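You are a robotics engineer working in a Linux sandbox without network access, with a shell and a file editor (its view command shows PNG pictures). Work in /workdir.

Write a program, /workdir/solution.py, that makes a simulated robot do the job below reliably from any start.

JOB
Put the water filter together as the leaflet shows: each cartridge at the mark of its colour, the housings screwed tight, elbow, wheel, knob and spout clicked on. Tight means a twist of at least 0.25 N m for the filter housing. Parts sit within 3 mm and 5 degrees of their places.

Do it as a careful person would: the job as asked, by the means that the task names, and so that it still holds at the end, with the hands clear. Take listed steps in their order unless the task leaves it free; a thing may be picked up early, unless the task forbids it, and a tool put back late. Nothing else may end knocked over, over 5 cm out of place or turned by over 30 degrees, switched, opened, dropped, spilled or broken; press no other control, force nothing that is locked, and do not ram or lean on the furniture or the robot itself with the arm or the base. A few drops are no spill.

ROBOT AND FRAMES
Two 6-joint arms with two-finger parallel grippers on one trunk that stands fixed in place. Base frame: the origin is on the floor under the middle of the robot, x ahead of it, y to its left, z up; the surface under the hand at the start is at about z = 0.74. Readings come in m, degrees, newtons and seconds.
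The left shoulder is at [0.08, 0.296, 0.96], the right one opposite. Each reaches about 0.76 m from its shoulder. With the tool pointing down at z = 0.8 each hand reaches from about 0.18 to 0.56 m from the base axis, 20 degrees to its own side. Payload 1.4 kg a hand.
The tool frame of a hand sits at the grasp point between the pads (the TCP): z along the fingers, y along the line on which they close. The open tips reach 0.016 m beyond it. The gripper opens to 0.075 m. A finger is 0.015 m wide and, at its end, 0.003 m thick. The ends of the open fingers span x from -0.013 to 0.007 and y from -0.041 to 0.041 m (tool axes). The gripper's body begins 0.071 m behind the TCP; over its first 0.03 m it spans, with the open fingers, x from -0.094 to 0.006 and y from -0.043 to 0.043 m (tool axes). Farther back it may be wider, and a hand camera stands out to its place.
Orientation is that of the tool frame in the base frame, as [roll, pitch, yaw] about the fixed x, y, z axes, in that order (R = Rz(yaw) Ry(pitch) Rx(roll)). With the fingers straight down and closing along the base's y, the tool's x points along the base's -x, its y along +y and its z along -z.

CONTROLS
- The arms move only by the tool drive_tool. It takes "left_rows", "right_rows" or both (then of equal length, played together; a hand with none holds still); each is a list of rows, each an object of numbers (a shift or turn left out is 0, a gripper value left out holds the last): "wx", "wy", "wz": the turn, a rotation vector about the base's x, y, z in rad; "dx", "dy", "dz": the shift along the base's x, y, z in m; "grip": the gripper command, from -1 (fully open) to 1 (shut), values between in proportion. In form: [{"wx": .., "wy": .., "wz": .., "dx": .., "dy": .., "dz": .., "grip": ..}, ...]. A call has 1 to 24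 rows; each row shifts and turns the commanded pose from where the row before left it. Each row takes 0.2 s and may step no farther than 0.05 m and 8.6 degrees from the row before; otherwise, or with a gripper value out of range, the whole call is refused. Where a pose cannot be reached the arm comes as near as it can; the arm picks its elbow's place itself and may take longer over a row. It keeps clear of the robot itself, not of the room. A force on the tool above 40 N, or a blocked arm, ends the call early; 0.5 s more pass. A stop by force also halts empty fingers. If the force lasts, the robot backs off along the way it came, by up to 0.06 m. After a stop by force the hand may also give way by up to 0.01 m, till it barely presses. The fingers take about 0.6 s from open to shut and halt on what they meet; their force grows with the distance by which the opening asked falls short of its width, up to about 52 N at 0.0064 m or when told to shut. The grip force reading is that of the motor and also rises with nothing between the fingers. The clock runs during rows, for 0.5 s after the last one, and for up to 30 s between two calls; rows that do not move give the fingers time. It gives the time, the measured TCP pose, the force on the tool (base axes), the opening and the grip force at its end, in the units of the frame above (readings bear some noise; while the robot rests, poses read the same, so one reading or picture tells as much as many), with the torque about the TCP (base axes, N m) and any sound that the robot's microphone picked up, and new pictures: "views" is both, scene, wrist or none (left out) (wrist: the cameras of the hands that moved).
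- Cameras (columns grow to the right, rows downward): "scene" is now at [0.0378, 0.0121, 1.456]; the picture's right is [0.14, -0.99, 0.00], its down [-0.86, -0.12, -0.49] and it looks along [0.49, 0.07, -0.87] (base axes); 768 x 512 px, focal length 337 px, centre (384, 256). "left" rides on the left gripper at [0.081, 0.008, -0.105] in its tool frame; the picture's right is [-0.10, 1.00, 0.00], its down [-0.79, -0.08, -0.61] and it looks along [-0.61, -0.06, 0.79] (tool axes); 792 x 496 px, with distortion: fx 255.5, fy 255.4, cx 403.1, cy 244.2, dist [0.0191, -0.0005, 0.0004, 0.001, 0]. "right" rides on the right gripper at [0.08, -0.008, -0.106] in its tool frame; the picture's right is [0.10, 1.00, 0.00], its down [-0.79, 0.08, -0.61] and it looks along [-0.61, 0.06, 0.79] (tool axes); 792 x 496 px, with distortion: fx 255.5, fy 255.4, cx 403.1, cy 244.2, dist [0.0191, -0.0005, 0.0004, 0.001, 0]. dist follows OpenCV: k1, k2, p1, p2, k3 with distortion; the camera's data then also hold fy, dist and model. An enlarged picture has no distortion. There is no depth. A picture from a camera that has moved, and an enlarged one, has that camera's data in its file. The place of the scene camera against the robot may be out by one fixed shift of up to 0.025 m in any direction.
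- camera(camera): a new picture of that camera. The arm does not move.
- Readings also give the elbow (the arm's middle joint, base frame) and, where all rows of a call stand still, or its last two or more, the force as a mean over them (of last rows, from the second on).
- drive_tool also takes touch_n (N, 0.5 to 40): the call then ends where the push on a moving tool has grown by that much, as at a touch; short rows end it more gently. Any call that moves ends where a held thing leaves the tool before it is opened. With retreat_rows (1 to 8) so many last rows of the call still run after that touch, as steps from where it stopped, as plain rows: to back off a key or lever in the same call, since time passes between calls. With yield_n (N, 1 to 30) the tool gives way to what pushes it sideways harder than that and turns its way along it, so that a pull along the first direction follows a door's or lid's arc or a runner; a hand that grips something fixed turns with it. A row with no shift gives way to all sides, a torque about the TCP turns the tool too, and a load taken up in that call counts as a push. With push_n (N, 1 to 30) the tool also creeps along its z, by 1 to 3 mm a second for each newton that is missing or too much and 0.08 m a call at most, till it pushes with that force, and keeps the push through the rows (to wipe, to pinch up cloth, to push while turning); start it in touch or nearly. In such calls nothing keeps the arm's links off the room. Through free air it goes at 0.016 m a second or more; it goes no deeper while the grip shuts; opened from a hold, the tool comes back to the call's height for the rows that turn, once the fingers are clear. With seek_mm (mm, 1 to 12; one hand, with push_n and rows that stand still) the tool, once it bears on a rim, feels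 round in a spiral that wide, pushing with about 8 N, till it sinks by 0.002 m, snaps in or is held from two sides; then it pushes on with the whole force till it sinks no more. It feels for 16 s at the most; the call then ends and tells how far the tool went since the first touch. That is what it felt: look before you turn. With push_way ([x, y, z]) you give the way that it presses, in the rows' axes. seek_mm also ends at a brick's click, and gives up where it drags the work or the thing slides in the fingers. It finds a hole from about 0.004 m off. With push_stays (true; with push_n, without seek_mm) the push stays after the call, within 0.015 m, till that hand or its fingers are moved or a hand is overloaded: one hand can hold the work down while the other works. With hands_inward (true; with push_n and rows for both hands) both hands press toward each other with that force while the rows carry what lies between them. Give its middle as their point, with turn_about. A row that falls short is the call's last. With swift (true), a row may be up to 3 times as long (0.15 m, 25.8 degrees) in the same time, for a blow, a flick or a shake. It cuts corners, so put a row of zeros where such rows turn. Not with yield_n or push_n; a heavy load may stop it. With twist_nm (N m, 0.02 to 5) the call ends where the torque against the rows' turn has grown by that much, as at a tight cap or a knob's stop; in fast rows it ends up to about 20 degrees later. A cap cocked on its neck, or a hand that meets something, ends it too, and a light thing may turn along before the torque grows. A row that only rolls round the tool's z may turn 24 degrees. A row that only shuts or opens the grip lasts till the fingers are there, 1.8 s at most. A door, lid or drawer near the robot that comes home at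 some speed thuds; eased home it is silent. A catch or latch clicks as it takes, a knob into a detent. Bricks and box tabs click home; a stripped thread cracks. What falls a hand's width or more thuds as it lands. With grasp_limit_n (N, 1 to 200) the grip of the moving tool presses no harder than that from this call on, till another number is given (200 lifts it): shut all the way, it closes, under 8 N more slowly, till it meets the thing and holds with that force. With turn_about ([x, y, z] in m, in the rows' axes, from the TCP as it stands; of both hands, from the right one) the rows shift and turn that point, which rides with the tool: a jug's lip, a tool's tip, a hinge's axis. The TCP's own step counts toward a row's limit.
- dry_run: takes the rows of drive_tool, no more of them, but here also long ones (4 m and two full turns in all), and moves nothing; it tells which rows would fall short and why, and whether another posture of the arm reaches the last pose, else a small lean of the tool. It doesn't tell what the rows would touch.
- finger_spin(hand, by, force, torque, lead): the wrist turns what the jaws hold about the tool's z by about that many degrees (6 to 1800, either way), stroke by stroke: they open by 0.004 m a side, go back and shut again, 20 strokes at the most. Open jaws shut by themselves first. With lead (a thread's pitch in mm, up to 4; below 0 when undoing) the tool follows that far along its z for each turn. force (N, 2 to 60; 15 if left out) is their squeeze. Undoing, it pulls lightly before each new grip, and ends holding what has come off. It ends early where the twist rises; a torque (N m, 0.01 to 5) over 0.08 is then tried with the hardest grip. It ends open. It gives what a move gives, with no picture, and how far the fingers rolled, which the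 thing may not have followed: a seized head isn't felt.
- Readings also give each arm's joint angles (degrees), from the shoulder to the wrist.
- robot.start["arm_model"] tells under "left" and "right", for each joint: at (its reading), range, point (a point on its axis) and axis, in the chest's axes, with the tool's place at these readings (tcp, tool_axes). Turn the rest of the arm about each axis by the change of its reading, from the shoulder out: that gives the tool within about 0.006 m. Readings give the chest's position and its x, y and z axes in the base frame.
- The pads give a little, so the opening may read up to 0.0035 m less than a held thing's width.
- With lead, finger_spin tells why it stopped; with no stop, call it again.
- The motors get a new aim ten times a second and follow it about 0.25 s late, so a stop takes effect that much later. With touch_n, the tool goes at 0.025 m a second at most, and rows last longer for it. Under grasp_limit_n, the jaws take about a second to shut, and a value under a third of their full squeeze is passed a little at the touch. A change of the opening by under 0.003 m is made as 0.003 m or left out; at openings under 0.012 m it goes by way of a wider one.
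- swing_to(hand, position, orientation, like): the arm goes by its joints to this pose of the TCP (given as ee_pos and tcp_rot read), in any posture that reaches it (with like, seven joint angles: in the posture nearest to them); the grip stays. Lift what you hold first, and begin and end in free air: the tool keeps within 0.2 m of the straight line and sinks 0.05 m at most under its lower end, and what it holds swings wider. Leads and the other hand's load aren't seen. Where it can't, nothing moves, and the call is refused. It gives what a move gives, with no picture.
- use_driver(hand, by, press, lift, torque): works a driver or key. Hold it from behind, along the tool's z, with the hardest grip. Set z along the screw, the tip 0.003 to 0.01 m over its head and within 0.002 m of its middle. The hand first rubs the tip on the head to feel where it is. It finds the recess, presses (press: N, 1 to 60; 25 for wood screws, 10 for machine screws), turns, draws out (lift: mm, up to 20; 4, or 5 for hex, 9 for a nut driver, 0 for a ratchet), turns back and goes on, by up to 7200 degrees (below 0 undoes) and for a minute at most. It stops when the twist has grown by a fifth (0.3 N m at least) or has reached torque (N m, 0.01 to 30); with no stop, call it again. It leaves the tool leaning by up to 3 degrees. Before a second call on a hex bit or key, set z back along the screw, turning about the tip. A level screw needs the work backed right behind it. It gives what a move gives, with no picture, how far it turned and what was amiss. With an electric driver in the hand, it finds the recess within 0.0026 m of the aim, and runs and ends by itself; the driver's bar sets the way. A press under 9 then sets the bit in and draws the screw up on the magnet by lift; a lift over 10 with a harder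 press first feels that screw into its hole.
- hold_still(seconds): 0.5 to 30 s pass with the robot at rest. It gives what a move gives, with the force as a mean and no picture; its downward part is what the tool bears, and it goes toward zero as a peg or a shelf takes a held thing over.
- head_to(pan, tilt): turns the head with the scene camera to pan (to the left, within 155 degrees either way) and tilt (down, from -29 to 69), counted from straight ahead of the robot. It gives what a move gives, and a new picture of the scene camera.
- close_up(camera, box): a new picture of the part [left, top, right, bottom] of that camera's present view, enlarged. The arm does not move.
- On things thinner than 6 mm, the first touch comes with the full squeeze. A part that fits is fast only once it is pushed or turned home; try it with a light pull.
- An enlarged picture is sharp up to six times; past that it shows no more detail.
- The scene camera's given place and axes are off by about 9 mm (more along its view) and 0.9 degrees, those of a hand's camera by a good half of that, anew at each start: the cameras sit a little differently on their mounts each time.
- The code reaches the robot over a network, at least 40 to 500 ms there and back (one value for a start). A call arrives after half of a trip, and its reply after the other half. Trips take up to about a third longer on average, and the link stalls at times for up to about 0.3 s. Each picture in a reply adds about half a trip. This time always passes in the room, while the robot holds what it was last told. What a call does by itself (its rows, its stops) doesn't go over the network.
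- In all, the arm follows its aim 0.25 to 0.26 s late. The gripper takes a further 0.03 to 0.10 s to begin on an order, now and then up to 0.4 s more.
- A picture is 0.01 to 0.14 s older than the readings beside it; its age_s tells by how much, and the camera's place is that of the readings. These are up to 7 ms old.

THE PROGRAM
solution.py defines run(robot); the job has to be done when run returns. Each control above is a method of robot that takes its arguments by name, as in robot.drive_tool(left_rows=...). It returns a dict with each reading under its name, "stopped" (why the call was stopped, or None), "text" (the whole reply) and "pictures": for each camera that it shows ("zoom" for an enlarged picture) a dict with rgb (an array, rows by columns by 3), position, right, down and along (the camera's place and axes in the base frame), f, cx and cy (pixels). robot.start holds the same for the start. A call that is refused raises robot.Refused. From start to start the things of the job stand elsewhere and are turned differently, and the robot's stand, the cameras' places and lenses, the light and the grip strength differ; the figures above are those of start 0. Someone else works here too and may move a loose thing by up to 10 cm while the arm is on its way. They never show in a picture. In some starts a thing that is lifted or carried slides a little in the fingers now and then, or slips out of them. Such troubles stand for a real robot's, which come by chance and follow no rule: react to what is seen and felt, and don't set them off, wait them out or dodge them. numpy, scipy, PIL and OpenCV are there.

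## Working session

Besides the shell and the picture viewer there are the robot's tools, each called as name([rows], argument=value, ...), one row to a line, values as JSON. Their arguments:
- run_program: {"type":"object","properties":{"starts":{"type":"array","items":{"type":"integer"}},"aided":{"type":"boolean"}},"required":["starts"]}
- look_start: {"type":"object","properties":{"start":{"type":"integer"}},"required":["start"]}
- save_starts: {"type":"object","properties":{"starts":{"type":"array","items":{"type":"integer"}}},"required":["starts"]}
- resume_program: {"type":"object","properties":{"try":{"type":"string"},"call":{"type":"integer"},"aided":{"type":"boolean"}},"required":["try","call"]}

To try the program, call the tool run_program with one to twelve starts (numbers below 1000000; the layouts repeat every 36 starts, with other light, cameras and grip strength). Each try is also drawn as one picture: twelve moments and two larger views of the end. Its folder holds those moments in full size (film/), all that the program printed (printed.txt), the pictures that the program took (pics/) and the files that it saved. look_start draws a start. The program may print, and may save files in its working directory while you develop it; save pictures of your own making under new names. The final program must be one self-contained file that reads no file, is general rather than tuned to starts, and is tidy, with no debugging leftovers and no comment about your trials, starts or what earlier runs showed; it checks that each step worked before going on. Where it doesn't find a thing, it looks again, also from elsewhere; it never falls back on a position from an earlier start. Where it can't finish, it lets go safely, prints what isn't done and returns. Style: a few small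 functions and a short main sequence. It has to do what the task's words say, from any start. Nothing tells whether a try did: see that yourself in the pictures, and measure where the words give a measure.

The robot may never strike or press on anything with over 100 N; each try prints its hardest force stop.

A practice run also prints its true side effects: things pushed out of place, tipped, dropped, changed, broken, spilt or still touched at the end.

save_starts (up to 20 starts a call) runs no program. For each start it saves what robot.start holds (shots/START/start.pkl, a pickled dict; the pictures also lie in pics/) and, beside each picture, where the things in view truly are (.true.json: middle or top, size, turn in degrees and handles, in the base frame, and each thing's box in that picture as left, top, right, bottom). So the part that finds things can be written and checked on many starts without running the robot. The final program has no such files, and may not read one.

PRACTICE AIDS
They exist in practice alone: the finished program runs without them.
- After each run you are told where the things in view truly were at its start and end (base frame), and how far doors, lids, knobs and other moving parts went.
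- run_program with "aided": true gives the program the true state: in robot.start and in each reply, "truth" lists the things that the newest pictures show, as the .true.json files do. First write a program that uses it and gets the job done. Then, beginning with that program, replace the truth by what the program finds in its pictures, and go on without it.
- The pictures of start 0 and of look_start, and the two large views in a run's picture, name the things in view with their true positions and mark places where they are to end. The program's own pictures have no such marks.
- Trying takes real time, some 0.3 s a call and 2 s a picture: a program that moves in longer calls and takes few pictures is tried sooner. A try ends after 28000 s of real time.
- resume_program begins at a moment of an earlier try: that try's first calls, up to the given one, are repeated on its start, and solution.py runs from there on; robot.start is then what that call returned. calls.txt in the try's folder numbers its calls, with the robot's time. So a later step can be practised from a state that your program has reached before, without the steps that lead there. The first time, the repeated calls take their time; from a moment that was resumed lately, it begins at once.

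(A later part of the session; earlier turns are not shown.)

run_program(starts=[237,231,238,239,240,242,244,245,246,248,249,251], aided=true)

```text
start 237: the program ran to its end; ended at 406 s after 232 calls; force stops 0; side effects: none; picture: runs/033_start237/film.png
truly, at the start (base frame, m): filter base middle [0.545, 0.16, 0.769], turned -94.0 degrees; sealing ring middle [0.335, 0.26, 0.756], turned -65.0 degrees; sediment cartridge middle [0.586, 0.437, 0.785], turned 86.0 degrees; sealing ring middle [0.373, 0.179, 0.756], turned -65.0 degrees; carbon cartridge middle [0.673, 0.531, 0.785], turned -65.0 degrees; sealing ring middle [0.412, 0.098, 0.756], turned -65.0 degrees; mineral cartridge middle [0.356, 0.51, 0.785], turned -88.0 degrees; filter housing middle [0.345, -0.084, 0.768], turned -69.0 degrees; filter housing middle [0.276, -0.226, 0.768], turned -140.0 degrees; filter housing middle [0.542, -0.329, 0.768], turned -63.0 degrees; inlet elbow middle [0.517, 0.497, 0.749], turned -59.0 degrees; month wheel middle [0.388, 0.366, 0.746], turned 3.0 degrees; flow knob middle [0.265, -0.103, 0.751], turned 89.0 degrees; swan neck spout middle [0.497, -0.156, 0.829], turned -17.0 degrees; seal rest middle [0.373, 0.179, 0.747], turned -65.0 degrees; spout block middle [0.509, -0.115, 0.757], turned -107.0 degrees
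truly, at the end (base frame, m): filter base middle [0.545, 0.16, 0.769], turned -94.0 degrees; sealing ring middle [0.335, 0.26, 0.756], turned -65.0 degrees; sediment cartridge middle [0.586, 0.437, 0.785], turned 86.0 degrees; sealing ring middle [0.373, 0.179, 0.756], turned -65.0 degrees; carbon cartridge middle [0.673, 0.531, 0.785], turned -65.0 degrees; sealing ring middle [0.412, 0.098, 0.756], turned -65.0 degrees; mineral cartridge middle [0.356, 0.51, 0.785], turned -88.0 degrees; filter housing middle [0.345, -0.084, 0.768], turned -69.0 degrees; filter housing middle [0.276, -0.226, 0.768], turned -140.0 degrees; filter housing middle [0.542, -0.329, 0.768], turned -63.0 degrees; inlet elbow middle [0.517, 0.497, 0.749], turned -59.0 degrees; month wheel middle [0.388, 0.366, 0.746], turned 3.0 degrees; flow knob middle [0.265, -0.103, 0.751], turned 89.0 degrees; swan neck spout middle [0.527, 0.001, 0.86], turned -94.0 degrees
False True TRUE {'elbow': (35.0, 90), 'spout': (0.0, 0)} setbacks 0

start 231: the program ran to its end; ended at 372 s after 227 calls; force stops 0; side effects: none; picture: runs/033_start231/film.png
truly, at the start (base frame, m): filter base middle [0.582, 0.105, 0.769], turned -80.0 degrees; sealing ring middle [0.426, 0.148, 0.756], turned -103.0 degrees; sediment cartridge middle [0.492, 0.356, 0.785], turned 160.0 degrees; sealing ring middle [0.406, 0.06, 0.756], turned -103.0 degrees; carbon cartridge middle [0.456, 0.553, 0.785], turned -52.0 degrees; sealing ring middle [0.386, -0.028, 0.756], turned -103.0 degrees; mineral cartridge middle [0.432, 0.447, 0.785], turned -113.0 degrees; filter housing middle [0.362, -0.15, 0.768], turned -163.0 degrees; filter housing middle [0.357, -0.267, 0.768], turned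 4.0 degrees; filter housing middle [0.567, -0.294, 0.768], turned 1.0 degrees; inlet elbow middle [0.315, 0.24, 0.749], turned 16.0 degrees; month wheel middle [0.361, 0.339, 0.746], turned 39.0 degrees; flow knob middle [0.309, -0.036, 0.751], turned -155.0 degrees; swan neck spout middle [0.712, -0.21, 0.829], turned -34.0 degrees; seal rest middle [0.406, 0.06, 0.747], turned -103.0 degrees
truly, at the end (base frame, m): filter base middle [0.582, 0.105, 0.769], turned -80.0 degrees; sealing ring middle [0.426, 0.148, 0.756], turned -103.0 degrees; sediment cartridge middle [0.492, 0.356, 0.785], turned 160.0 degrees; sealing ring middle [0.406, 0.06, 0.756], turned -103.0 degrees; carbon cartridge middle [0.456, 0.553, 0.785], turned -52.0 degrees; sealing ring middle [0.386, -0.028, 0.756], turned -103.0 degrees; mineral cartridge middle [0.432, 0.447, 0.785], turned -113.0 degrees; filter housing middle [0.362, -0.15, 0.768], turned -163.0 degrees; filter housing middle [0.357, -0.267, 0.768], turned 4.0 degrees; filter housing middle [0.567, -0.294, 0.768], turned 1.0 degrees; inlet elbow middle [0.315, 0.24, 0.749], turned 16.0 degrees; month wheel middle [0.361, 0.339, 0.746], turned 39.0 degrees; flow knob middle [0.309, -0.036, 0.751], turned -155.0 degrees; swan neck spout middle [0.602, -0.054, 0.86], turned -80.0 degrees
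False True TRUE {'elbow': (96.0, 90), 'spout': (0.0, 0)} setbacks 0

start 238: the program ran to its end; ended at 559 s after 261 calls; force stops 0; side effects: none; picture: runs/033_start238/film.png
truly, at the start (base frame, m): filter base middle [0.503, 0.05, 0.769], turned -89.0 degrees; sealing ring middle [0.291, 0.151, 0.756], turned -68.0 degrees; sediment cartridge middle [0.553, 0.405, 0.785], turned -98.0 degrees; sealing ring middle [0.324, 0.067, 0.756], turned -68.0 degrees; carbon cartridge middle [0.486, 0.441, 0.785], turned -94.0 degrees; sealing ring middle [0.358, -0.017, 0.756], turned -68.0 degrees; mineral cartridge middle [0.506, 0.511, 0.785], turned -48.0 degrees; filter housing middle [0.358, -0.218, 0.768], turned 2.0 degrees; filter housing middle [0.258, -0.389, 0.768], turned 154.0 degrees; filter housing middle [0.472, -0.412, 0.768], turned -133.0 degrees; inlet elbow middle [0.505, 0.342, 0.749], turned 39.0 degrees; month wheel middle [0.384, 0.313, 0.746], turned 175.0 degrees; flow knob middle [0.359, -0.107, 0.751], turned 28.0 degrees; swan neck spout middle [0.538, -0.281, 0.829], turned 13.0 degrees; seal rest middle [0.324, 0.067, 0.747], turned -68.0 degrees; spout block middle [0.529, -0.24, 0.757], turned -77.0 degrees
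truly, at the end (base frame, m): filter base middle [0.503, 0.05, 0.769], turned -89.0 degrees; sealing ring middle [0.291, 0.151, 0.756], turned -68.0 degrees; sediment cartridge middle [0.553, 0.405, 0.785], turned -98.0 degrees; sealing ring middle [0.324, 0.067, 0.756], turned -68.0 degrees; carbon cartridge middle [0.486, 0.441, 0.785], turned -94.0 degrees; sealing ring middle [0.358, -0.017, 0.756], turned -68.0 degrees; mineral cartridge middle [0.506, 0.511, 0.785], turned -48.0 degrees; filter housing middle [0.358, -0.218, 0.768], turned 2.0 degrees; filter housing middle [0.258, -0.389, 0.768], turned 154.0 degrees; filter housing middle [0.472, -0.412, 0.768], turned -133.0 degrees; inlet elbow middle [0.505, 0.342, 0.749], turned 39.0 degrees; month wheel middle [0.384, 0.313, 0.746], turned 175.0 degrees; flow knob middle [0.359, -0.107, 0.751], turned 28.0 degrees; swan neck spout middle [0.498, -0.11, 0.86], turned -89.0 degrees
False True TRUE {'elbow': (128.0, 90), 'spout': (0.0, 0)} setbacks 0

start 239: the program ran to its end; ended at 423 s after 220 calls; force stops 0; side effects: none; picture: runs/033_start239/film.png
truly, at the start (base frame, m): filter base middle [0.479, 0.04, 0.769], turned -84.0 degrees; sealing ring middle [0.276, 0.141, 0.756], turned -71.0 degrees; sediment cartridge middle [0.476, 0.353, 0.785], turned -179.0 degrees; sealing ring middle [0.306, 0.056, 0.756], turned -71.0 degrees; carbon cartridge middle [0.509, 0.462, 0.785], turned -133.0 degrees; sealing ring middle [0.336, -0.029, 0.756], turned -71.0 degrees; mineral cartridge middle [0.348, 0.392, 0.785], turned -76.0 degrees; filter housing middle [0.385, -0.259, 0.768], turned -9.0 degrees; filter housing middle [0.305, -0.401, 0.768], turned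 120.0 degrees; filter housing middle [0.416, -0.426, 0.768], turned -79.0 degrees; inlet elbow middle [0.372, 0.29, 0.749], turned -45.0 degrees; month wheel middle [0.337, 0.233, 0.746], turned 178.0 degrees; flow knob middle [0.343, -0.112, 0.751], turned -10.0 degrees; swan neck spout middle [0.65, -0.186, 0.829], turned 1.0 degrees; seal rest middle [0.306, 0.056, 0.747], turned -71.0 degrees; spout block middle [0.648, -0.144, 0.757], turned -89.0 degrees
truly, at the end (base frame, m): filter base middle [0.479, 0.04, 0.769], turned -84.0 degrees; sealing ring middle [0.276, 0.141, 0.756], turned -71.0 degrees; sediment cartridge middle [0.476, 0.353, 0.785], turned -179.0 degrees; sealing ring middle [0.306, 0.056, 0.756], turned -71.0 degrees; carbon cartridge middle [0.509, 0.462, 0.785], turned -133.0 degrees; sealing ring middle [0.336, -0.029, 0.756], turned -71.0 degrees; mineral cartridge middle [0.348, 0.392, 0.785], turned -76.0 degrees; filter housing middle [0.385, -0.259, 0.768], turned -9.0 degrees; filter housing middle [0.305, -0.401, 0.768], turned 120.0 degrees; filter housing middle [0.416, -0.426, 0.768], turned -79.0 degrees; inlet elbow middle [0.372, 0.29, 0.749], turned -45.0 degrees; month wheel middle [0.337, 0.233, 0.746], turned 178.0 degrees; flow knob middle [0.343, -0.112, 0.751], turned -10.0 degrees; swan neck spout middle [0.487, -0.119, 0.86], turned -85.0 degrees
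False True TRUE {'elbow': (39.0, 90), 'spout': (-1.0, 0)} setbacks 0

start 240: the program ran to its end; ended at 447 s after 263 calls; force stops 0; side effects: none; picture: runs/033_start240/film.png
truly, at the start (base frame, m): filter base middle [0.505, 0.122, 0.769], turned -90.0 degrees; sealing ring middle [0.314, 0.301, 0.756], turned -79.0 degrees; sediment cartridge middle [0.631, 0.337, 0.785], turned -49.0 degrees; sealing ring middle [0.331, 0.213, 0.756], turned -79.0 degrees; carbon cartridge middle [0.526, 0.542, 0.785], turned -122.0 degrees; sealing ring middle [0.348, 0.124, 0.756], turned -79.0 degrees; mineral cartridge middle [0.39, 0.6, 0.785], turned -64.0 degrees; filter housing middle [0.452, -0.185, 0.768], turned -158.0 degrees; filter housing middle [0.326, -0.305, 0.768], turned 119.0 degrees; filter housing middle [0.46, -0.323, 0.768], turned -143.0 degrees; inlet elbow middle [0.425, 0.466, 0.749], turned -169.0 degrees; month wheel middle [0.313, 0.425, 0.746], turned -141.0 degrees; flow knob middle [0.324, 0.006, 0.751], turned 85.0 degrees; swan neck spout middle [0.626, -0.201, 0.829], turned -17.0 degrees; seal rest middle [0.331, 0.213, 0.747], turned -79.0 degrees; spout block middle [0.638, -0.16, 0.757], turned -107.0 degrees
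truly, at the end (base frame, m): filter base middle [0.505, 0.122, 0.769], turned -90.0 degrees; sealing ring middle [0.314, 0.301, 0.756], turned -79.0 degrees; sediment cartridge middle [0.631, 0.337, 0.785], turned -49.0 degrees; sealing ring middle [0.331, 0.213, 0.756], turned -79.0 degrees; carbon cartridge middle [0.526, 0.542, 0.785], turned -122.0 degrees; sealing ring middle [0.348, 0.124, 0.756], turned -79.0 degrees; mineral cartridge middle [0.39, 0.6, 0.785], turned -64.0 degrees; filter housing middle [0.452, -0.185, 0.768], turned -158.0 degrees; filter housing middle [0.326, -0.305, 0.768], turned 119.0 degrees; filter housing middle [0.46, -0.323, 0.768], turned -143.0 degrees; inlet elbow middle [0.425, 0.466, 0.749], turned -169.0 degrees; month wheel middle [0.313, 0.425, 0.746], turned -141.0 degrees; flow knob middle [0.324, 0.006, 0.751], turned 85.0 degrees; swan neck spout middle [0.498, -0.038, 0.86], turned -90.0 degrees
False True TRUE {'elbow': (-79.0, 90), 'spout': (0.0, 0)} setbacks 0

start 242: the program ran to its end; ended at 354 s after 223 calls; force stops 0; side effects: none; picture: runs/033_start242/film.png
truly, at the start (base frame, m): filter base middle [0.586, 0.104, 0.769], turned -91.0 degrees; sealing ring middle [0.446, 0.107, 0.756], turned -82.0 degrees; sediment cartridge middle [0.545, 0.374, 0.785], turned -13.0 degrees; sealing ring middle [0.459, 0.018, 0.756], turned -82.0 degrees; carbon cartridge middle [0.622, 0.474, 0.785], turned 72.0 degrees; sealing ring middle [0.472, -0.071, 0.756], turned -82.0 degrees; mineral cartridge middle [0.517, 0.461, 0.785], turned -149.0 degrees; filter housing middle [0.56, -0.192, 0.768], turned 21.0 degrees; filter housing middle [0.421, -0.221, 0.768], turned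 -60.0 degrees; filter housing middle [0.658, -0.352, 0.768], turned -149.0 degrees; inlet elbow middle [0.484, 0.365, 0.749], turned 165.0 degrees; month wheel middle [0.41, 0.251, 0.746], turned -110.0 degrees; flow knob middle [0.378, -0.019, 0.751], turned -12.0 degrees; swan neck spout middle [0.762, -0.234, 0.829], turned 6.0 degrees; seal rest middle [0.459, 0.018, 0.747], turned -82.0 degrees
truly, at the end (base frame, m): filter base middle [0.586, 0.104, 0.769], turned -91.0 degrees; sealing ring middle [0.446, 0.107, 0.756], turned -82.0 degrees; sediment cartridge middle [0.545, 0.374, 0.785], turned -13.0 degrees; sealing ring middle [0.459, 0.018, 0.756], turned -82.0 degrees; carbon cartridge middle [0.622, 0.474, 0.785], turned 72.0 degrees; sealing ring middle [0.472, -0.071, 0.756], turned -82.0 degrees; mineral cartridge middle [0.517, 0.461, 0.785], turned -149.0 degrees; filter housing middle [0.56, -0.192, 0.768], turned 21.0 degrees; filter housing middle [0.421, -0.221, 0.768], turned -60.0 degrees; filter housing middle [0.658, -0.352, 0.768], turned -149.0 degrees; inlet elbow middle [0.484, 0.365, 0.749], turned 165.0 degrees; month wheel middle [0.41, 0.251, 0.746], turned -110.0 degrees; flow knob middle [0.378, -0.019, 0.751], turned -12.0 degrees; swan neck spout middle [0.577, -0.055, 0.86], turned -93.0 degrees
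False True TRUE {'elbow': (-104.0, 90), 'spout': (-2.0, 0)} setbacks 0

start 244: the program ran to its end; ended at 377 s after 228 calls; force stops 0; side effects: none; picture: runs/033_start244/film.png
truly, at the start (base frame, m): filter base middle [0.55, 0.1, 0.769], turned -90.0 degrees; sealing ring middle [0.319, 0.183, 0.756], turned -81.0 degrees; sediment cartridge middle [0.598, 0.341, 0.785], turned 31.0 degrees; sealing ring middle [0.333, 0.094, 0.756], turned -81.0 degrees; carbon cartridge middle [0.699, 0.382, 0.785], turned -151.0 degrees; sealing ring middle [0.346, 0.005, 0.756], turned -81.0 degrees; mineral cartridge middle [0.349, 0.523, 0.785], turned -34.0 degrees; filter housing middle [0.459, -0.169, 0.768], turned 9.0 degrees; filter housing middle [0.348, -0.318, 0.768], turned -8.0 degrees; filter housing middle [0.548, -0.423, 0.768], turned 159.0 degrees; inlet elbow middle [0.431, 0.279, 0.749], turned -89.0 degrees; month wheel middle [0.309, 0.344, 0.746], turned -137.0 degrees; flow knob middle [0.428, -0.068, 0.751], turned 4.0 degrees; swan neck spout middle [0.62, -0.215, 0.829], turned 4.0 degrees; seal rest middle [0.333, 0.094, 0.747], turned -81.0 degrees; spout block middle [0.616, -0.173, 0.757], turned -86.0 degrees
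truly, at the end (base frame, m): filter base middle [0.55, 0.1, 0.769], turned -90.0 degrees; sealing ring middle [0.319, 0.183, 0.756], turned -81.0 degrees; sediment cartridge middle [0.598, 0.341, 0.785], turned 31.0 degrees; sealing ring middle [0.333, 0.094, 0.756], turned -81.0 degrees; carbon cartridge middle [0.699, 0.382, 0.785], turned -151.0 degrees; sealing ring middle [0.346, 0.005, 0.756], turned -81.0 degrees; mineral cartridge middle [0.349, 0.523, 0.785], turned -34.0 degrees; filter housing middle [0.459, -0.169, 0.768], turned 9.0 degrees; filter housing middle [0.348, -0.318, 0.768], turned -8.0 degrees; filter housing middle [0.548, -0.423, 0.768], turned 159.0 degrees; inlet elbow middle [0.431, 0.279, 0.749], turned -89.0 degrees; month wheel middle [0.309, 0.344, 0.746], turned -137.0 degrees; flow knob middle [0.428, -0.068, 0.751], turned 4.0 degrees; swan neck spout middle [0.542, -0.06, 0.86], turned -89.0 degrees
False True TRUE {'elbow': (1.0, 90), 'spout': (1.0, 0)} setbacks 0

start 245: the program ran to its end; ended at 491 s after 328 calls; force stops 0; side effects: none; picture: runs/033_start245/film.png
truly, at the start (base frame, m): filter base middle [0.468, -0.012, 0.769], turned 77.0 degrees; sealing ring middle [0.249, 0.092, 0.756], turned -91.0 degrees; sediment cartridge middle [0.473, 0.274, 0.785], turned -4.0 degrees; sealing ring middle [0.247, 0.002, 0.756], turned -91.0 degrees; carbon cartridge middle [0.396, 0.434, 0.785], turned 105.0 degrees; sealing ring middle [0.245, -0.088, 0.756], turned -91.0 degrees; mineral cartridge middle [0.278, 0.354, 0.785], turned -39.0 degrees; filter housing middle [0.392, -0.299, 0.768], turned -96.0 degrees; filter housing middle [0.245, -0.305, 0.768], turned 137.0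 degrees; filter housing middle [0.361, -0.438, 0.768], turned -20.0 degrees; inlet elbow middle [0.297, 0.212, 0.749], turned -68.0 degrees; month wheel middle [0.218, 0.211, 0.746], turned -24.0 degrees; flow knob middle [0.319, -0.118, 0.751], turned 17.0 degrees; swan neck spout middle [0.503, -0.361, 0.829], turned 2.0 degrees; seal rest middle [0.247, 0.002, 0.747], turned -91.0 degrees; spout block middle [0.501, -0.319, 0.757], turned -88.0 degrees
truly, at the end (base frame, m): filter base middle [0.467, -0.012, 0.769], turned 78.0 degrees; sealing ring middle [0.249, 0.092, 0.756], turned -91.0 degrees; sediment cartridge middle [0.473, 0.274, 0.785], turned -4.0 degrees; sealing ring middle [0.247, 0.002, 0.756], turned -91.0 degrees; carbon cartridge middle [0.396, 0.434, 0.785], turned 105.0 degrees; sealing ring middle [0.245, -0.088, 0.756], turned -91.0 degrees; mineral cartridge middle [0.278, 0.354, 0.785], turned -39.0 degrees; filter housing middle [0.392, -0.299, 0.768], turned -96.0 degrees; filter housing middle [0.245, -0.305, 0.768], turned 137.0 degrees; filter housing middle [0.361, -0.438, 0.768], turned -20.0 degrees; inlet elbow middle [0.297, 0.212, 0.749], turned -68.0 degrees; month wheel middle [0.218, 0.211, 0.746], turned -24.0 degrees; flow knob middle [0.319, -0.118, 0.751], turned 17.0 degrees; swan neck spout middle [0.509, 0.142, 0.86], turned 77.0 degrees
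False True TRUE {'elbow': (-146.0, 90), 'spout': (-1.0, 0)} setbacks 0

start 246: the program ran to its end; ended at 1460 s after 1150 calls; force stops 0; side effects: wf spout is still touched; picture: runs/033_start246/film.png
truly, at the start (base frame, m): filter base middle [0.495, 0.142, 0.769], turned -90.0 degrees; sealing ring middle [0.305, 0.284, 0.756], turned -90.0 degrees; sediment cartridge middle [0.634, 0.305, 0.785], turned -79.0 degrees; sealing ring middle [0.304, 0.194, 0.756], turned -90.0 degrees; carbon cartridge middle [0.641, 0.511, 0.785], turned 49.0 degrees; sealing ring middle [0.304, 0.104, 0.756], turned -90.0 degrees; mineral cartridge middle [0.347, 0.445, 0.785], turned 110.0 degrees; filter housing middle [0.343, -0.168, 0.768], turned 171.0 degrees; filter housing middle [0.301, -0.343, 0.768], turned 147.0 degrees; filter housing middle [0.473, -0.309, 0.768], turned -94.0 degrees; inlet elbow middle [0.523, 0.399, 0.749], turned 162.0 degrees; month wheel middle [0.381, 0.379, 0.746], turned -1.0 degrees; flow knob middle [0.263, -0.071, 0.751], turned -61.0 degrees; swan neck spout middle [0.564, -0.203, 0.829], turned 18.0 degrees; seal rest middle [0.304, 0.194, 0.747], turned -90.0 degrees; spout block middle [0.551, -0.163, 0.757], turned -72.0 degrees
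truly, at the end (base frame, m): filter base middle [0.495, 0.142, 0.769], turned -90.0 degrees; sealing ring middle [0.305, 0.284, 0.756], turned -90.0 degrees; sediment cartridge middle [0.634, 0.305, 0.785], turned -79.0 degrees; sealing ring middle [0.304, 0.194, 0.756], turned -90.0 degrees; carbon cartridge middle [0.641, 0.511, 0.785], turned 49.0 degrees; sealing ring middle [0.304, 0.104, 0.756], turned -90.0 degrees; mineral cartridge middle [0.347, 0.445, 0.785], turned 110.0 degrees; filter housing middle [0.343, -0.168, 0.768], turned 171.0 degrees; filter housing middle [0.301, -0.343, 0.768], turned 147.0 degrees; filter housing middle [0.473, -0.309, 0.768], turned -94.0 degrees; inlet elbow middle [0.523, 0.399, 0.749], turned 162.0 degrees; month wheel middle [0.381, 0.379, 0.746], turned -1.0 degrees; flow knob middle [0.263, -0.071, 0.751], turned -61.0 degrees; swan neck spout middle [0.543, -0.05, 0.927], turned 34.0 degrees; spout block middle [0.549, -0.163, 0.757], turned -70.0 degrees; water filter leaflet middle [0.76, 0.039, 0.873], turned -84.0 degrees
Stopped: there is nowhere to take the spout.
.py", line 1296, in bring
    raise Setback(f"there is nowhere to take the {self.thing.kind.name}")
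<run_path>.Setback: there is nowhere to take the spout

During handling of the above exception, another exception occurred:

Traceback (most recent call last):
  File "solution.py", line 2144, in run
    try: _run(Recorder(robot))
         ~~~~^^^^^^^^^^^^^^^^^
  File "solution.py", line 2033, in run
    persist(cell, stand_back, cell)
    ~~~~~~~^^^^^^^^^^^^^^^^^^^^^^^^
  File "solution.py", line 1767, in persist
    raise Setback(trouble)
<run_path>.Setback: there is nowhere to take the spout

start 248: the program ran to its end; ended at 399 s after 270 calls; force stops 0; side effects: none; picture: runs/033_start248/film.png
truly, at the start (base frame, m): filter base middle [0.62, 0.054, 0.769], turned 84.0 degrees; sealing ring middle [0.469, 0.072, 0.756], turned -84.0 degrees; sediment cartridge middle [0.626, 0.365, 0.785], turned -110.0 degrees; sealing ring middle [0.478, -0.017, 0.756], turned -84.0 degrees; carbon cartridge middle [0.657, 0.471, 0.785], turned 108.0 degrees; sealing ring middle [0.487, -0.107, 0.756], turned -84.0 degrees; mineral cartridge middle [0.527, 0.335, 0.785], turned 100.0 degrees; filter housing middle [0.627, -0.212, 0.8], turned -77.0 degrees; filter housing middle [0.407, -0.329, 0.768], turned 169.0 degrees; filter housing middle [0.525, -0.353, 0.768], turned 34.0 degrees; inlet elbow middle [0.491, 0.206, 0.749], turned 128.0 degrees; month wheel middle [0.481, 0.278, 0.746], turned -151.0 degrees; flow knob middle [0.336, -0.155, 0.751], turned -115.0 degrees; swan neck spout middle [0.73, -0.299, 0.829], turned 9.0 degrees; seal rest middle [0.478, -0.017, 0.747], turned -84.0 degrees; spout block middle [0.724, -0.257, 0.757], turned -81.0 degrees
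truly, at the end (base frame, m): filter base middle [0.62, 0.054, 0.769], turned 84.0 degrees; sealing ring middle [0.469, 0.072, 0.756], turned -84.0 degrees; sediment cartridge middle [0.626, 0.365, 0.785], turned -110.0 degrees; sealing ring middle [0.478, -0.017, 0.756], turned -84.0 degrees; carbon cartridge middle [0.657, 0.471, 0.785], turned 108.0 degrees; sealing ring middle [0.487, -0.107, 0.756], turned -84.0 degrees; mineral cartridge middle [0.527, 0.335, 0.785], turned 100.0 degrees; filter housing middle [0.627, -0.212, 0.8], turned -77.0 degrees; filter housing middle [0.407, -0.329, 0.768], turned 169.0 degrees; filter housing middle [0.525, -0.353, 0.768], turned 34.0 degrees; inlet elbow middle [0.491, 0.206, 0.749], turned 128.0 degrees; month wheel middle [0.481, 0.278, 0.746], turned -151.0 degrees; flow knob middle [0.336, -0.155, 0.751], turned -115.0 degrees; swan neck spout middle [0.644, 0.214, 0.86], turned 86.0 degrees
False True TRUE {'elbow': (44.0, 90), 'spout': (2.0, 0)} setbacks 0

start 249: the program ran to its end; ended at 507 s after 281 calls; force stops 0; side effects: none; picture: runs/033_start249/film.png
truly, at the start (base frame, m): filter base middle [0.611, 0.028, 0.769], turned 87.0 degrees; sealing ring middle [0.478, 0.185, 0.756], turned -107.0 degrees; sediment cartridge middle [0.636, 0.266, 0.785], turned -95.0 degrees; sealing ring middle [0.452, 0.099, 0.756], turned -107.0 degrees; carbon cartridge middle [0.627, 0.409, 0.785], turned -48.0 degrees; sealing ring middle [0.426, 0.013, 0.756], turned -107.0 degrees; mineral cartridge middle [0.494, 0.464, 0.785], turned 47.0 degrees; filter housing middle [0.521, -0.257, 0.768], turned 107.0 degrees; filter housing middle [0.387, -0.28, 0.768], turned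 26.0 degrees; filter housing middle [0.503, -0.441, 0.768], turned -155.0 degrees; inlet elbow middle [0.533, 0.336, 0.749], turned 35.0 degrees; month wheel middle [0.386, 0.312, 0.746], turned 145.0 degrees; flow knob middle [0.47, -0.099, 0.751], turned 9.0 degrees; swan neck spout middle [0.72, -0.301, 0.829], turned 32.0 degrees; seal rest middle [0.452, 0.099, 0.747], turned -107.0 degrees
truly, at the end (base frame, m): filter base middle [0.612, 0.028, 0.769], turned 87.0 degrees; sealing ring middle [0.478, 0.185, 0.756], turned -107.0 degrees; sediment cartridge middle [0.636, 0.266, 0.785], turned -95.0 degrees; sealing ring middle [0.452, 0.099, 0.756], turned -107.0 degrees; carbon cartridge middle [0.627, 0.409, 0.785], turned -48.0 degrees; sealing ring middle [0.426, 0.013, 0.756], turned -107.0 degrees; mineral cartridge middle [0.494, 0.464, 0.785], turned 47.0 degrees; filter housing middle [0.521, -0.257, 0.768], turned 107.0 degrees; filter housing middle [0.387, -0.28, 0.768], turned 26.0 degrees; filter housing middle [0.503, -0.441, 0.768], turned -155.0 degrees; inlet elbow middle [0.533, 0.336, 0.749], turned 35.0 degrees; month wheel middle [0.386, 0.312, 0.746], turned 145.0 degrees; flow knob middle [0.47, -0.099, 0.751], turned 9.0 degrees; swan neck spout middle [0.629, 0.189, 0.86], turned 88.0 degrees
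False True TRUE {'elbow': (-52.0, 90), 'spout': (1.0, 0)} setbacks 1

start 251: the program ran to its end; ended at 363 s after 229 calls; force stops 0; side effects: none; picture: runs/033_start251/film.png
truly, at the start (base frame, m): filter base middle [0.554, -0.049, 0.769], turned -89.0 degrees; sealing ring middle [0.365, 0.049, 0.756], turned -72.0 degrees; sediment cartridge middle [0.661, 0.184, 0.785], turned -179.0 degrees; sealing ring middle [0.394, -0.037, 0.756], turned -72.0 degrees; carbon cartridge middle [0.686, 0.285, 0.785], turned -91.0 degrees; sealing ring middle [0.422, -0.122, 0.756], turned -72.0 degrees; mineral cartridge middle [0.383, 0.278, 0.785], turned 8.0 degrees; filter housing middle [0.406, -0.31, 0.768], turned -82.0 degrees; filter housing middle [0.34, -0.453, 0.768], turned -37.0 degrees; filter housing middle [0.535, -0.493, 0.768], turned 9.0 degrees; inlet elbow middle [0.506, 0.209, 0.749], turned -59.0 degrees; month wheel middle [0.328, 0.184, 0.746], turned -67.0 degrees; flow knob middle [0.328, -0.228, 0.751], turned -99.0 degrees; swan neck spout middle [0.599, -0.352, 0.829], turned -4.0 degrees; seal rest middle [0.394, -0.037, 0.747], turned -72.0 degrees; spout block middle [0.602, -0.31, 0.757], turned -94.0 degrees
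truly, at the end (base frame, m): filter base middle [0.554, -0.049, 0.769], turned -89.0 degrees; sealing ring middle [0.365, 0.049, 0.756], turned -72.0 degrees; sediment cartridge middle [0.661, 0.184, 0.785], turned -179.0 degrees; sealing ring middle [0.394, -0.037, 0.756], turned -72.0 degrees; carbon cartridge middle [0.686, 0.285, 0.785], turned -91.0 degrees; sealing ring middle [0.422, -0.122, 0.756], turned -72.0 degrees; mineral cartridge middle [0.383, 0.278, 0.785], turned 8.0 degrees; filter housing middle [0.406, -0.31, 0.768], turned -82.0 degrees; filter housing middle [0.34, -0.453, 0.768], turned -37.0 degrees; filter housing middle [0.535, -0.493, 0.768], turned 9.0 degrees; inlet elbow middle [0.506, 0.209, 0.749], turned -59.0 degrees; month wheel middle [0.328, 0.184, 0.746], turned -67.0 degrees; flow knob middle [0.328, -0.228, 0.751], turned -99.0 degrees; swan neck spout middle [0.55, -0.209, 0.86], turned -90.0 degrees
False True TRUE {'elbow': (30.0, 90), 'spout': (-1.0, 0)} setbacks 0
```

```bash
cd /workdir && for s in 237 231 238 239 240 242 244 245 248 249 251; do echo "== $s"; grep "match_turn\|trued\|SETBACK\|swivel\|set straight\|coaxed" runs/033_start$s/log.txt | cut -c1-190; done | sed "s/'elbow': ([-0-9., ]*), //" | head -150
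```

```text
== 237
[128 182s] match_turn best 0.0 [(0.62, 98, 0.4, 0.42), (0.79, 92, 0.3, 0.69), (0.0, 0, -0.0, 1.5), (0.8, 75, -0.7, 0.77)] TRUE {'spout': (105.0, 1)}
[129 187s] trued TRUE {'spout': (106.0, 1)}
[164 246s] match_turn best 0.0 [(0.82, 177, 0.2, 0.87), (0.74, 92, -0.0, 1.31), (0.95, 138, 0.6, 0.29), (0.88, 161, -0.1, 0.53)] TRUE {'spout': (106.0, 3)}
[164 246s] swivel 105.20996203756464 right h87 l75 [ 80.   0. 119.] -107.20996203756464
[191 319s] match_turn best 0.0 [(0.71, 115, -0.9, 0.39), (0.86, 86, 0.6, 0.35), (0.89, 136, -0.6, 1.12), (0.9, 107, 0.3, 0.22)] TRUE {'spout': (-1.0, 3)}
[217 372s] match_turn best 0.0 [(0.84, 96, -1.8, 0.28), (0.84, 128, -0.0, 0.84), (0.87, 90, -0.0, 1.08), (0.88, 99, -0.3, 0.25)] TRUE {'spout': (-1.0, 3)}
[218 381s] set straight -0.028754995354249517 TRUE {'spout': (0.0, 1)}
== 231
[130 184s] match_turn best 0.0 [(0.82, 39, 0.5, 0.9), (0.79, 42, 0.2, 0.98), (0.88, 50, 0.4, 0.95), (0.9, 52, -0.0, 1.1)] TRUE {'spout': (48.0, 1)}
[131 188s] trued TRUE {'spout': (48.0, 1)}
[160 227s] match_turn best 0.0 [(0.81, 114, 1.0, 0.34), (0.71, 92, -0.4, 1.36), (0.96, 78, 0.5, 0.69), (0.82, 171, -0.1, 0.35)] TRUE {'spout': (45.0, 3)}
[160 227s] swivel 45.467954172682745 right h39 l75 [ 80.   0. 119.] -47.467954172682745
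[183 282s] match_turn best -2.0 [(0.84, 158, -0.1, 0.22), (0.77, 79, -1.5, 1.44), (0.67, 137, -1.1, 0.51), (0.8, 155, -0.9, 0.23)] TRUE {'spout': (-2.0, 3)}
[207 334s] match_turn best 0.0 [(0.59, 138, -0.8, 0.46), (0.72, 118, 0.2, 0.91), (0.8, 91, -0.9, 0.31), (0.8, 122, -1.7, 0.23)] TRUE {'spout': (-3.0, 3)}
[208 342s] set straight -0.28681828200539317 TRUE {'spout': (-1.0, 1)}
== 238
[126 222s] match_turn best 0.0 [(0.61, 41, 0.0, 0.77), (0.42, 24, 0.8, 1.14), (0.62, 29, 1.0, 1.3), (0.43, 60, -0.8, 1.02)] TRUE {'spout': (135.0, 1)}
[127 228s] trued TRUE {'spout': (135.0, 1)}
[138 244s]    coaxed [ 1.96  0.67 14.09] [2.5 0.8 1.4]
[140 250s]    coaxed [ 1.75  0.76 11.97] [4.8 0.2 0.3]
[142 255s]    coaxed [1.86 0.84 9.19] [4.2 0.5 1.1]
[144 261s]    coaxed [1.93 0.6  7.92] [3.9 0.3 2. ]
[146 266s]    coaxed [1.98 0.68 6.4 ] [3.4 0.4 1.4]
[148 271s]    coaxed [1.71 1.26 3.41] [ 3.6 -0.5  1.6]
[150 277s]    coaxed [1.64 0.92 0.76] [ 3.4 -0.4  0.3]
[152 282s]    coaxed [ 1.74  0.73 -0.43] [2.  0.1 2.7]
[167 317s] match_turn best 2.0 [(0.95, 56, 1.8, 0.98), (0.77, 97, 2.4, 0.4), (0.87, 190, 1.5, 0.65), (0.88, 137, 3.2, 0.28)] TRUE {'spout': (138.0, 3)}
[167 317s] swivel 137.13749133985323 right h78 l60 [ 80.   0. 119.] -125.22374220586792
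[195 398s] match_turn best 4.0 [(0.86, 96, 4.1, 0.4), (0.7, 142, 3.8, 0.73), (0.86, 159, 3.2, 0.85), (0.82, 147, 4.4, 0.25)] TRUE {'spout': (16.0, 3)}
[195 398s] swivel 15.869581327692542 right h32 l60 [ 80.   0. 119.] -17.86958132769254
[219 459s] match_turn best 6.0 [(0.79, 160, 4.8, 0.45), (0.75, 134, 4.6, 0.44), (0.78, 145, 4.9, 0.85), (0.8, 141, 4.5, 0.21)] TRUE {'spout': (3.0, 3)}
[245 520s] match_turn best 0.0 [(0.8, 148, 0.0, 0.41), (0.78, 109, 0.1, 0.7), (0.83, 103, -0.6, 0.87), (0.7, 126, -0.3, 0.23)] TRUE {'spout': (3.0, 3)}
[246 531s] set straight 0.27044023877516643 TRUE {'spout': (0.0, 1)}
== 239
[125 209s] match_turn best 2.0 [(0.86, 43, 1.0, 0.8), (0.84, 49, 1.8, 1.33), (0.86, 35, 0.5, 0.99), (0.92, 60, 1.4, 0.94)] TRUE {'spout': (43.0, 1)}
[126 214s] trued TRUE {'spout': (43.0, 1)}
[136 227s]    coaxed [-4.05  0.47 10.67] [2.8 0.1 1.2]
[138 233s]    coaxed [-4.47  1.61  3.  ] [3.  0.5 1.2]
[140 238s]    coaxed [-4.73  1.41  0.35] [ 3.4 -0.1  2.1]
[142 243s]    coaxed [-4.43  1.85  0.19] [ 1.4 -0.5  3.6]
[157 276s] match_turn best -8.0 [(0.73, 56, -8.7, 0.76), (0.8, 138, -7.9, 1.14), (0.91, 145, -8.5, 0.28), (0.88, 165, -7.9, 0.34)] TRUE {'spout': (37.0, 3)}
[157 276s] swivel 36.53855793428419 right h42 l45 [ 80.   0. 119.] -38.53855793428419
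[180 332s] match_turn best 0.0 [(0.76, 124, -1.4, 0.35), (0.76, 139, -0.6, 0.52), (0.87, 165, 0.3, 0.97), (0.88, 146, -1.8, 0.19)] TRUE {'spout': (-3.0, 3)}
[203 385s] match_turn best 0.0 [(0.75, 76, -0.7, 0.51), (0.8, 123, -0.0, 1.24), (0.69, 131, -0.4, 0.43), (0.84, 127, -0.5, 0.25)] TRUE {'spout': (-3.0, 4)}
[204 396s] set straight 0.0524789875838372 TRUE {'spout': (-1.0, 1)}
== 240
[138 191s] match_turn best 0.0 [(0.67, 158, 0.4, 0.72), (0.88, 74, 0.6, 0.48), (0.83, 107, 0.0, 0.59), (0.81, 125, 0.4, 0.18)] TRUE {'spout': (-150.0, 1)}
[139 196s] trued TRUE {'spout': (-150.0, 0)}
[169 238s] match_turn best 2.0 [(0.81, 62, 2.0, 1.5), (0.84, 90, 2.3, 0.87), (0.79, 117, 0.7, 0.49), (0.81, 129, 0.4, 0.41)] TRUE {'spout': (-150.0, 3)}
[169 238s] swivel 210.6665946745336 right h95 l66 [ 0.  0. 88.] -113.42218382641792
[195 304s] match_turn best 2.0 [(0.82, 116, 1.6, 1.01), (0.67, 117, 2.0, 0.65), (0.83, 167, 1.8, 0.35), (0.87, 164, 1.6, 0.5)] TRUE {'spout': (98.0, 3)}
[195 304s] swivel 99.02333078549437 right h69 l60 [ 80.   0. 119.] -101.02333078549438
[220 367s] match_turn best 6.0 [(0.79, 166, 6.1, 0.44), (0.86, 140, 5.9, 1.25), (0.81, 113, 6.5, 0.5), (0.78, 129, 5.7, 0.22)] TRUE {'spout': (4.0, 3)}
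[246 414s] match_turn best 0.0 [(0.72, 143, -0.4, 0.38), (0.76, 119, -0.3, 0.26), (0.73, 109, -0.4, 0.55), (0.82, 116, -0.0, 0.26)] TRUE {'spout': (4.0, 4)}
[247 423s] set straight 0.5137353302340052 TRUE {'spout': (0.0, 1)}
== 242
[127 175s] match_turn best 0.0 [(0.86, 43, 0.5, 0.95), (0.91, 23, 0.1, 1.12), (0.71, 49, 0.1, 1.25), (0.93, 58, 0.1, 1.13)] TRUE {'spout': (61.0, 1)}
[128 179s] trued TRUE {'spout': (61.0, 0)}
[158 218s] match_turn best 0.0 [(0.8, 118, -0.7, 0.31), (0.76, 90, -0.8, 1.27), (0.92, 71, 0.1, 0.84), (0.92, 180, -0.7, 0.36)] TRUE {'spout': (60.0, 3)}
[158 218s] swivel 59.33933350392787 right h58 l60 [ 80.   0. 119.] -61.33933350392787
[181 268s] match_turn best 0.0 [(0.81, 138, 0.3, 0.23), (0.86, 139, -0.4, 1.04), (0.94, 82, 0.0, 0.39), (0.73, 121, 0.6, 0.21)] TRUE {'spout': (-1.0, 3)}
[206 319s] match_turn best 0.0 [(0.62, 90, -0.2, 0.61), (0.82, 106, 0.5, 0.79), (0.8, 100, -1.5, 0.28), (0.68, 109, 0.0, 0.32)] TRUE {'spout': (-1.0, 4)}
[207 327s] set straight -0.2315894141645979 TRUE {'spout': (-2.0, 2)}
== 244
[127 173s] match_turn best 2.0 [(0.91, 46, 1.2, 0.97), (0.83, 42, 1.3, 1.11), (0.71, 55, 1.8, 1.29), (0.88, 48, 1.2, 1.08)] TRUE {'spout': (44.0, 1)}
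[128 177s] trued TRUE {'spout': (44.0, 1)}
[139 189s]    coaxed [-3.25  0.33  4.  ] [2.3 0.3 0.2]
[141 194s]    coaxed [-2.98  0.51  0.91] [0.1 0.  4.5]
[143 199s]    coaxed [-2.41 -0.3   0.87] [ 0.2 -0.5  4.8]
[157 225s] match_turn best -2.0 [(0.86, 83, -2.0, 0.41), (0.77, 136, -1.8, 1.13), (0.8, 122, -1.5, 0.6), (0.85, 150, -2.5, 0.37)] TRUE {'spout': (42.0, 3)}
[157 225s] swivel 43.00413414623927 left h-18 l75 [ 80.   0. 119.] -45.00413414623927
[185 294s] match_turn best 2.0 [(0.0, 0, 2.0, 1.5), (0.61, 137, 2.9, 0.4), (0.88, 152, 1.9, 1.25), (0.74, 109, 3.6, 0.28)] TRUE {'spout': (1.0, 3)}
[210 342s] match_turn best -2.0 [(0.58, 53, -1.3, 1.02), (0.86, 95, -2.1, 1.33), (0.6, 107, -1.4, 0.41), (0.72, 97, -1.4, 0.31)] TRUE {'spout': (1.0, 3)}
[211 350s] set straight 0.2512558710230403 TRUE {'spout': (1.0, 1)}
== 245
[176 217s] match_turn best 0.0 [(0.76, 58, -1.0, 0.68), (0.59, 108, -1.3, 0.27), (0.61, 93, -3.1, 0.41), (0.7, 30, 0.1, 1.48)] TRUE {'spout': (28.0, 1)}
[177 222s] trued TRUE {'spout': (28.0, 1)}
[187 233s]    coaxed [ 0.04  3.33 19.01] [ 0.  -0.4  4. ]
[204 256s] match_turn best -6.0 [(0.72, 80, -7.1, 0.84), (0.91, 22, -6.1, 0.7), (0.63, 98, -7.1, 0.46), (0.81, 26, -6.0, 1.5)] TRUE {'spout': (28.0, 1)}
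[205 261s] trued TRUE {'spout': (27.0, 1)}
[216 273s]    coaxed [ 0.46  1.86 18.33] [-1.2 -1.9  3.4]
[232 299s] match_turn best -6.0 [(0.83, 47, -5.7, 0.73), (0.94, 31, -6.2, 1.21), (0.72, 95, -7.4, 0.67), (0.77, 22, -5.9, 1.5)] TRUE {'spout': (26.0, 2)}
[233 304s] trued TRUE {'spout': (25.0, 1)}
[245 317s]    coaxed [0.96 0.68 5.35] [ 1.2 -0.5 -0.7]
[247 322s]    coaxed [ 0.87  1.08 -1.48] [1.5 1.9 2.4]
[264 360s] match_turn best -10.0 [(0.79, 135, -10.1, 0.37), (0.79, 131, -8.9, 0.48), (0.9, 42, -10.0, 1.5), (0.87, 120, -9.9, 0.3)] TRUE {'spout': (21.0, 3)}
[264 360s] swivel 20.120052031034824 left h-13 l60 [ 0.  0. 54.] -22.12005203103482
[287 410s] match_turn best -6.0 [(0.85, 99, -6.8, 0.39), (0.81, 132, -5.8, 1.09), (0.75, 99, -6.5, 0.44), (0.84, 128, -6.1, 0.33)] TRUE {'spout': (-8.0, 3)}
[311 457s] match_turn best 4.0 [(0.6, 77, 5.1, 0.94), (0.91, 77, 3.7, 1.04), (0.66, 61, 4.8, 0.76), (0.77, 62, 4.6, 0.51)] TRUE {'spout': (-6.0, 4)}
[312 467s] set straight -0.20566186941393272 TRUE {'spout': (-1.0, 3)}
== 248
[171 207s] match_turn best -2.0 [(0.0, 0, -2.0, 1.5), (0.85, 143, -0.4, 0.47), (0.85, 53, -1.1, 0.9), (0.29, 34, -1.5, 1.17)] TRUE {'spout': (-43.0, 1)}
[172 211s] trued TRUE {'spout': (-44.0, 0)}
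[182 224s]    coaxed [-2.06 -1.21 -0.52] [-0.4 -0.4  1.6]
[184 229s]    coaxed [-2.44 -1.56 -1.68] [0.4 0.6 5.5]
[201 269s] match_turn best -10.0 [(0.92, 24, -10.0, 1.5), (0.87, 136, -11.5, 0.27), (0.84, 153, -9.9, 1.45), (0.85, 137, -10.9, 0.95)] TRUE {'spout': (-56.0, 4)}
[201 269s] swivel -56.201429642522235 left h-31 l60 [ 0.  0. 54.] 58.20142964252224
[224 315s] match_turn best 0.0 [(0.84, 109, 0.2, 0.4), (0.65, 55, -0.7, 1.17), (0.79, 126, -1.2, 0.51), (0.78, 125, -0.8, 0.36)] TRUE {'spout': (0.0, 3)}
[251 366s] match_turn best -2.0 [(0.77, 52, -1.6, 1.15), (0.66, 120, -2.5, 0.75), (0.78, 40, -1.8, 1.07), (0.77, 52, -0.6, 0.61)] TRUE {'spout': (1.0, 3)}
[252 373s] set straight -0.304720409742179 TRUE {'spout': (2.0, 1)}
== 249
[127 204s] match_turn best 0.0 [(0.89, 54, 0.3, 0.63), (0.8, 76, 0.2, 0.94), (0.8, 163, 0.3, 0.43), (0.44, 34, -0.1, 0.92)] TRUE {'spout': (-1.0, 0)}
[128 210s] trued TRUE {'spout': (0.0, 1)}
[139 225s]    coaxed [-4.88 -3.03 -1.66] [0.  0.9 0.4]
[156 269s] match_turn best -6.0 [(0.0, 0, -6.0, 1.5), (0.83, 128, -6.0, 0.41), (0.71, 142, -5.9, 0.59), (0.76, 127, -5.6, 0.37)] TRUE {'spout': (-6.0, 3)}
[179 322s] match_turn best 8.0 [(0.48, 79, 8.3, 0.9), (0.5, 143, 8.1, 0.96), (0.46, 63, 6.9, 0.52), (0.41, 58, 6.3, 0.65)] TRUE {'spout': (-6.0, 3)}
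[180 334s] set straight -0.25199851105723176 TRUE {'spout': (0.0, 4)}
[201 368s] SETBACK Setback('the spout does not sit fast') ['persist', 'mount', 'plug']
[234 409s] match_turn best 2.0 [(0.84, 109, 1.8, 0.79), (0.73, 137, 1.1, 0.54), (0.7, 105, 1.2, 0.33), (0.88, 122, 1.0, 0.33)] TRUE {'spout': (4.0, 4)}
[259 465s] match_turn best -2.0 [(0.54, 35, -0.9, 1.09), (0.79, 75, -1.9, 0.71), (0.86, 42, -1.5, 0.99), (0.8, 50, -0.7, 0.47)] TRUE {'spout': (4.0, 4)}
[260 474s] set straight 0.20569302492505612 TRUE {'spout': (2.0, 1)}
== 251
[129 166s] match_turn best -2.0 [(0.6, 20, -1.6, 0.82), (0.97, 30, -1.3, 1.03), (0.7, 23, -1.3, 1.13), (0.18, 72, -1.2, 1.05)] TRUE {'spout': (108.0, 0)}
[130 171s] trued TRUE {'spout': (108.0, 1)}
[147 187s]    coaxed [1.89 0.16 0.95] [0.9 0.3 4.5]
[162 216s] match_turn best 4.0 [(0.61, 41, 4.0, 1.5), (0.91, 111, 3.9, 0.39), (0.87, 159, 3.6, 0.4), (0.82, 156, 4.0, 0.33)] TRUE {'spout': (108.0, 4)}
[162 216s] swivel 108.91622490643849 right h65 l75 [ 80.   0. 119.] -110.91622490643849
[190 284s] match_turn best -2.0 [(0.73, 95, -2.1, 0.41), (0.86, 138, -1.5, 1.27), (0.59, 137, -1.7, 0.62), (0.78, 160, -2.1, 0.21)] TRUE {'spout': (-3.0, 3)}
[213 330s] match_turn best 0.0 [(0.72, 74, 0.5, 0.64), (0.8, 104, 0.4, 0.74), (0.7, 128, 0.2, 0.38), (0.71, 133, -0.7, 0.22)] TRUE {'spout': (-3.0, 4)}
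[214 338s] set straight -0.34658685464039757 TRUE {'spout': (-1.0, 1)}
```

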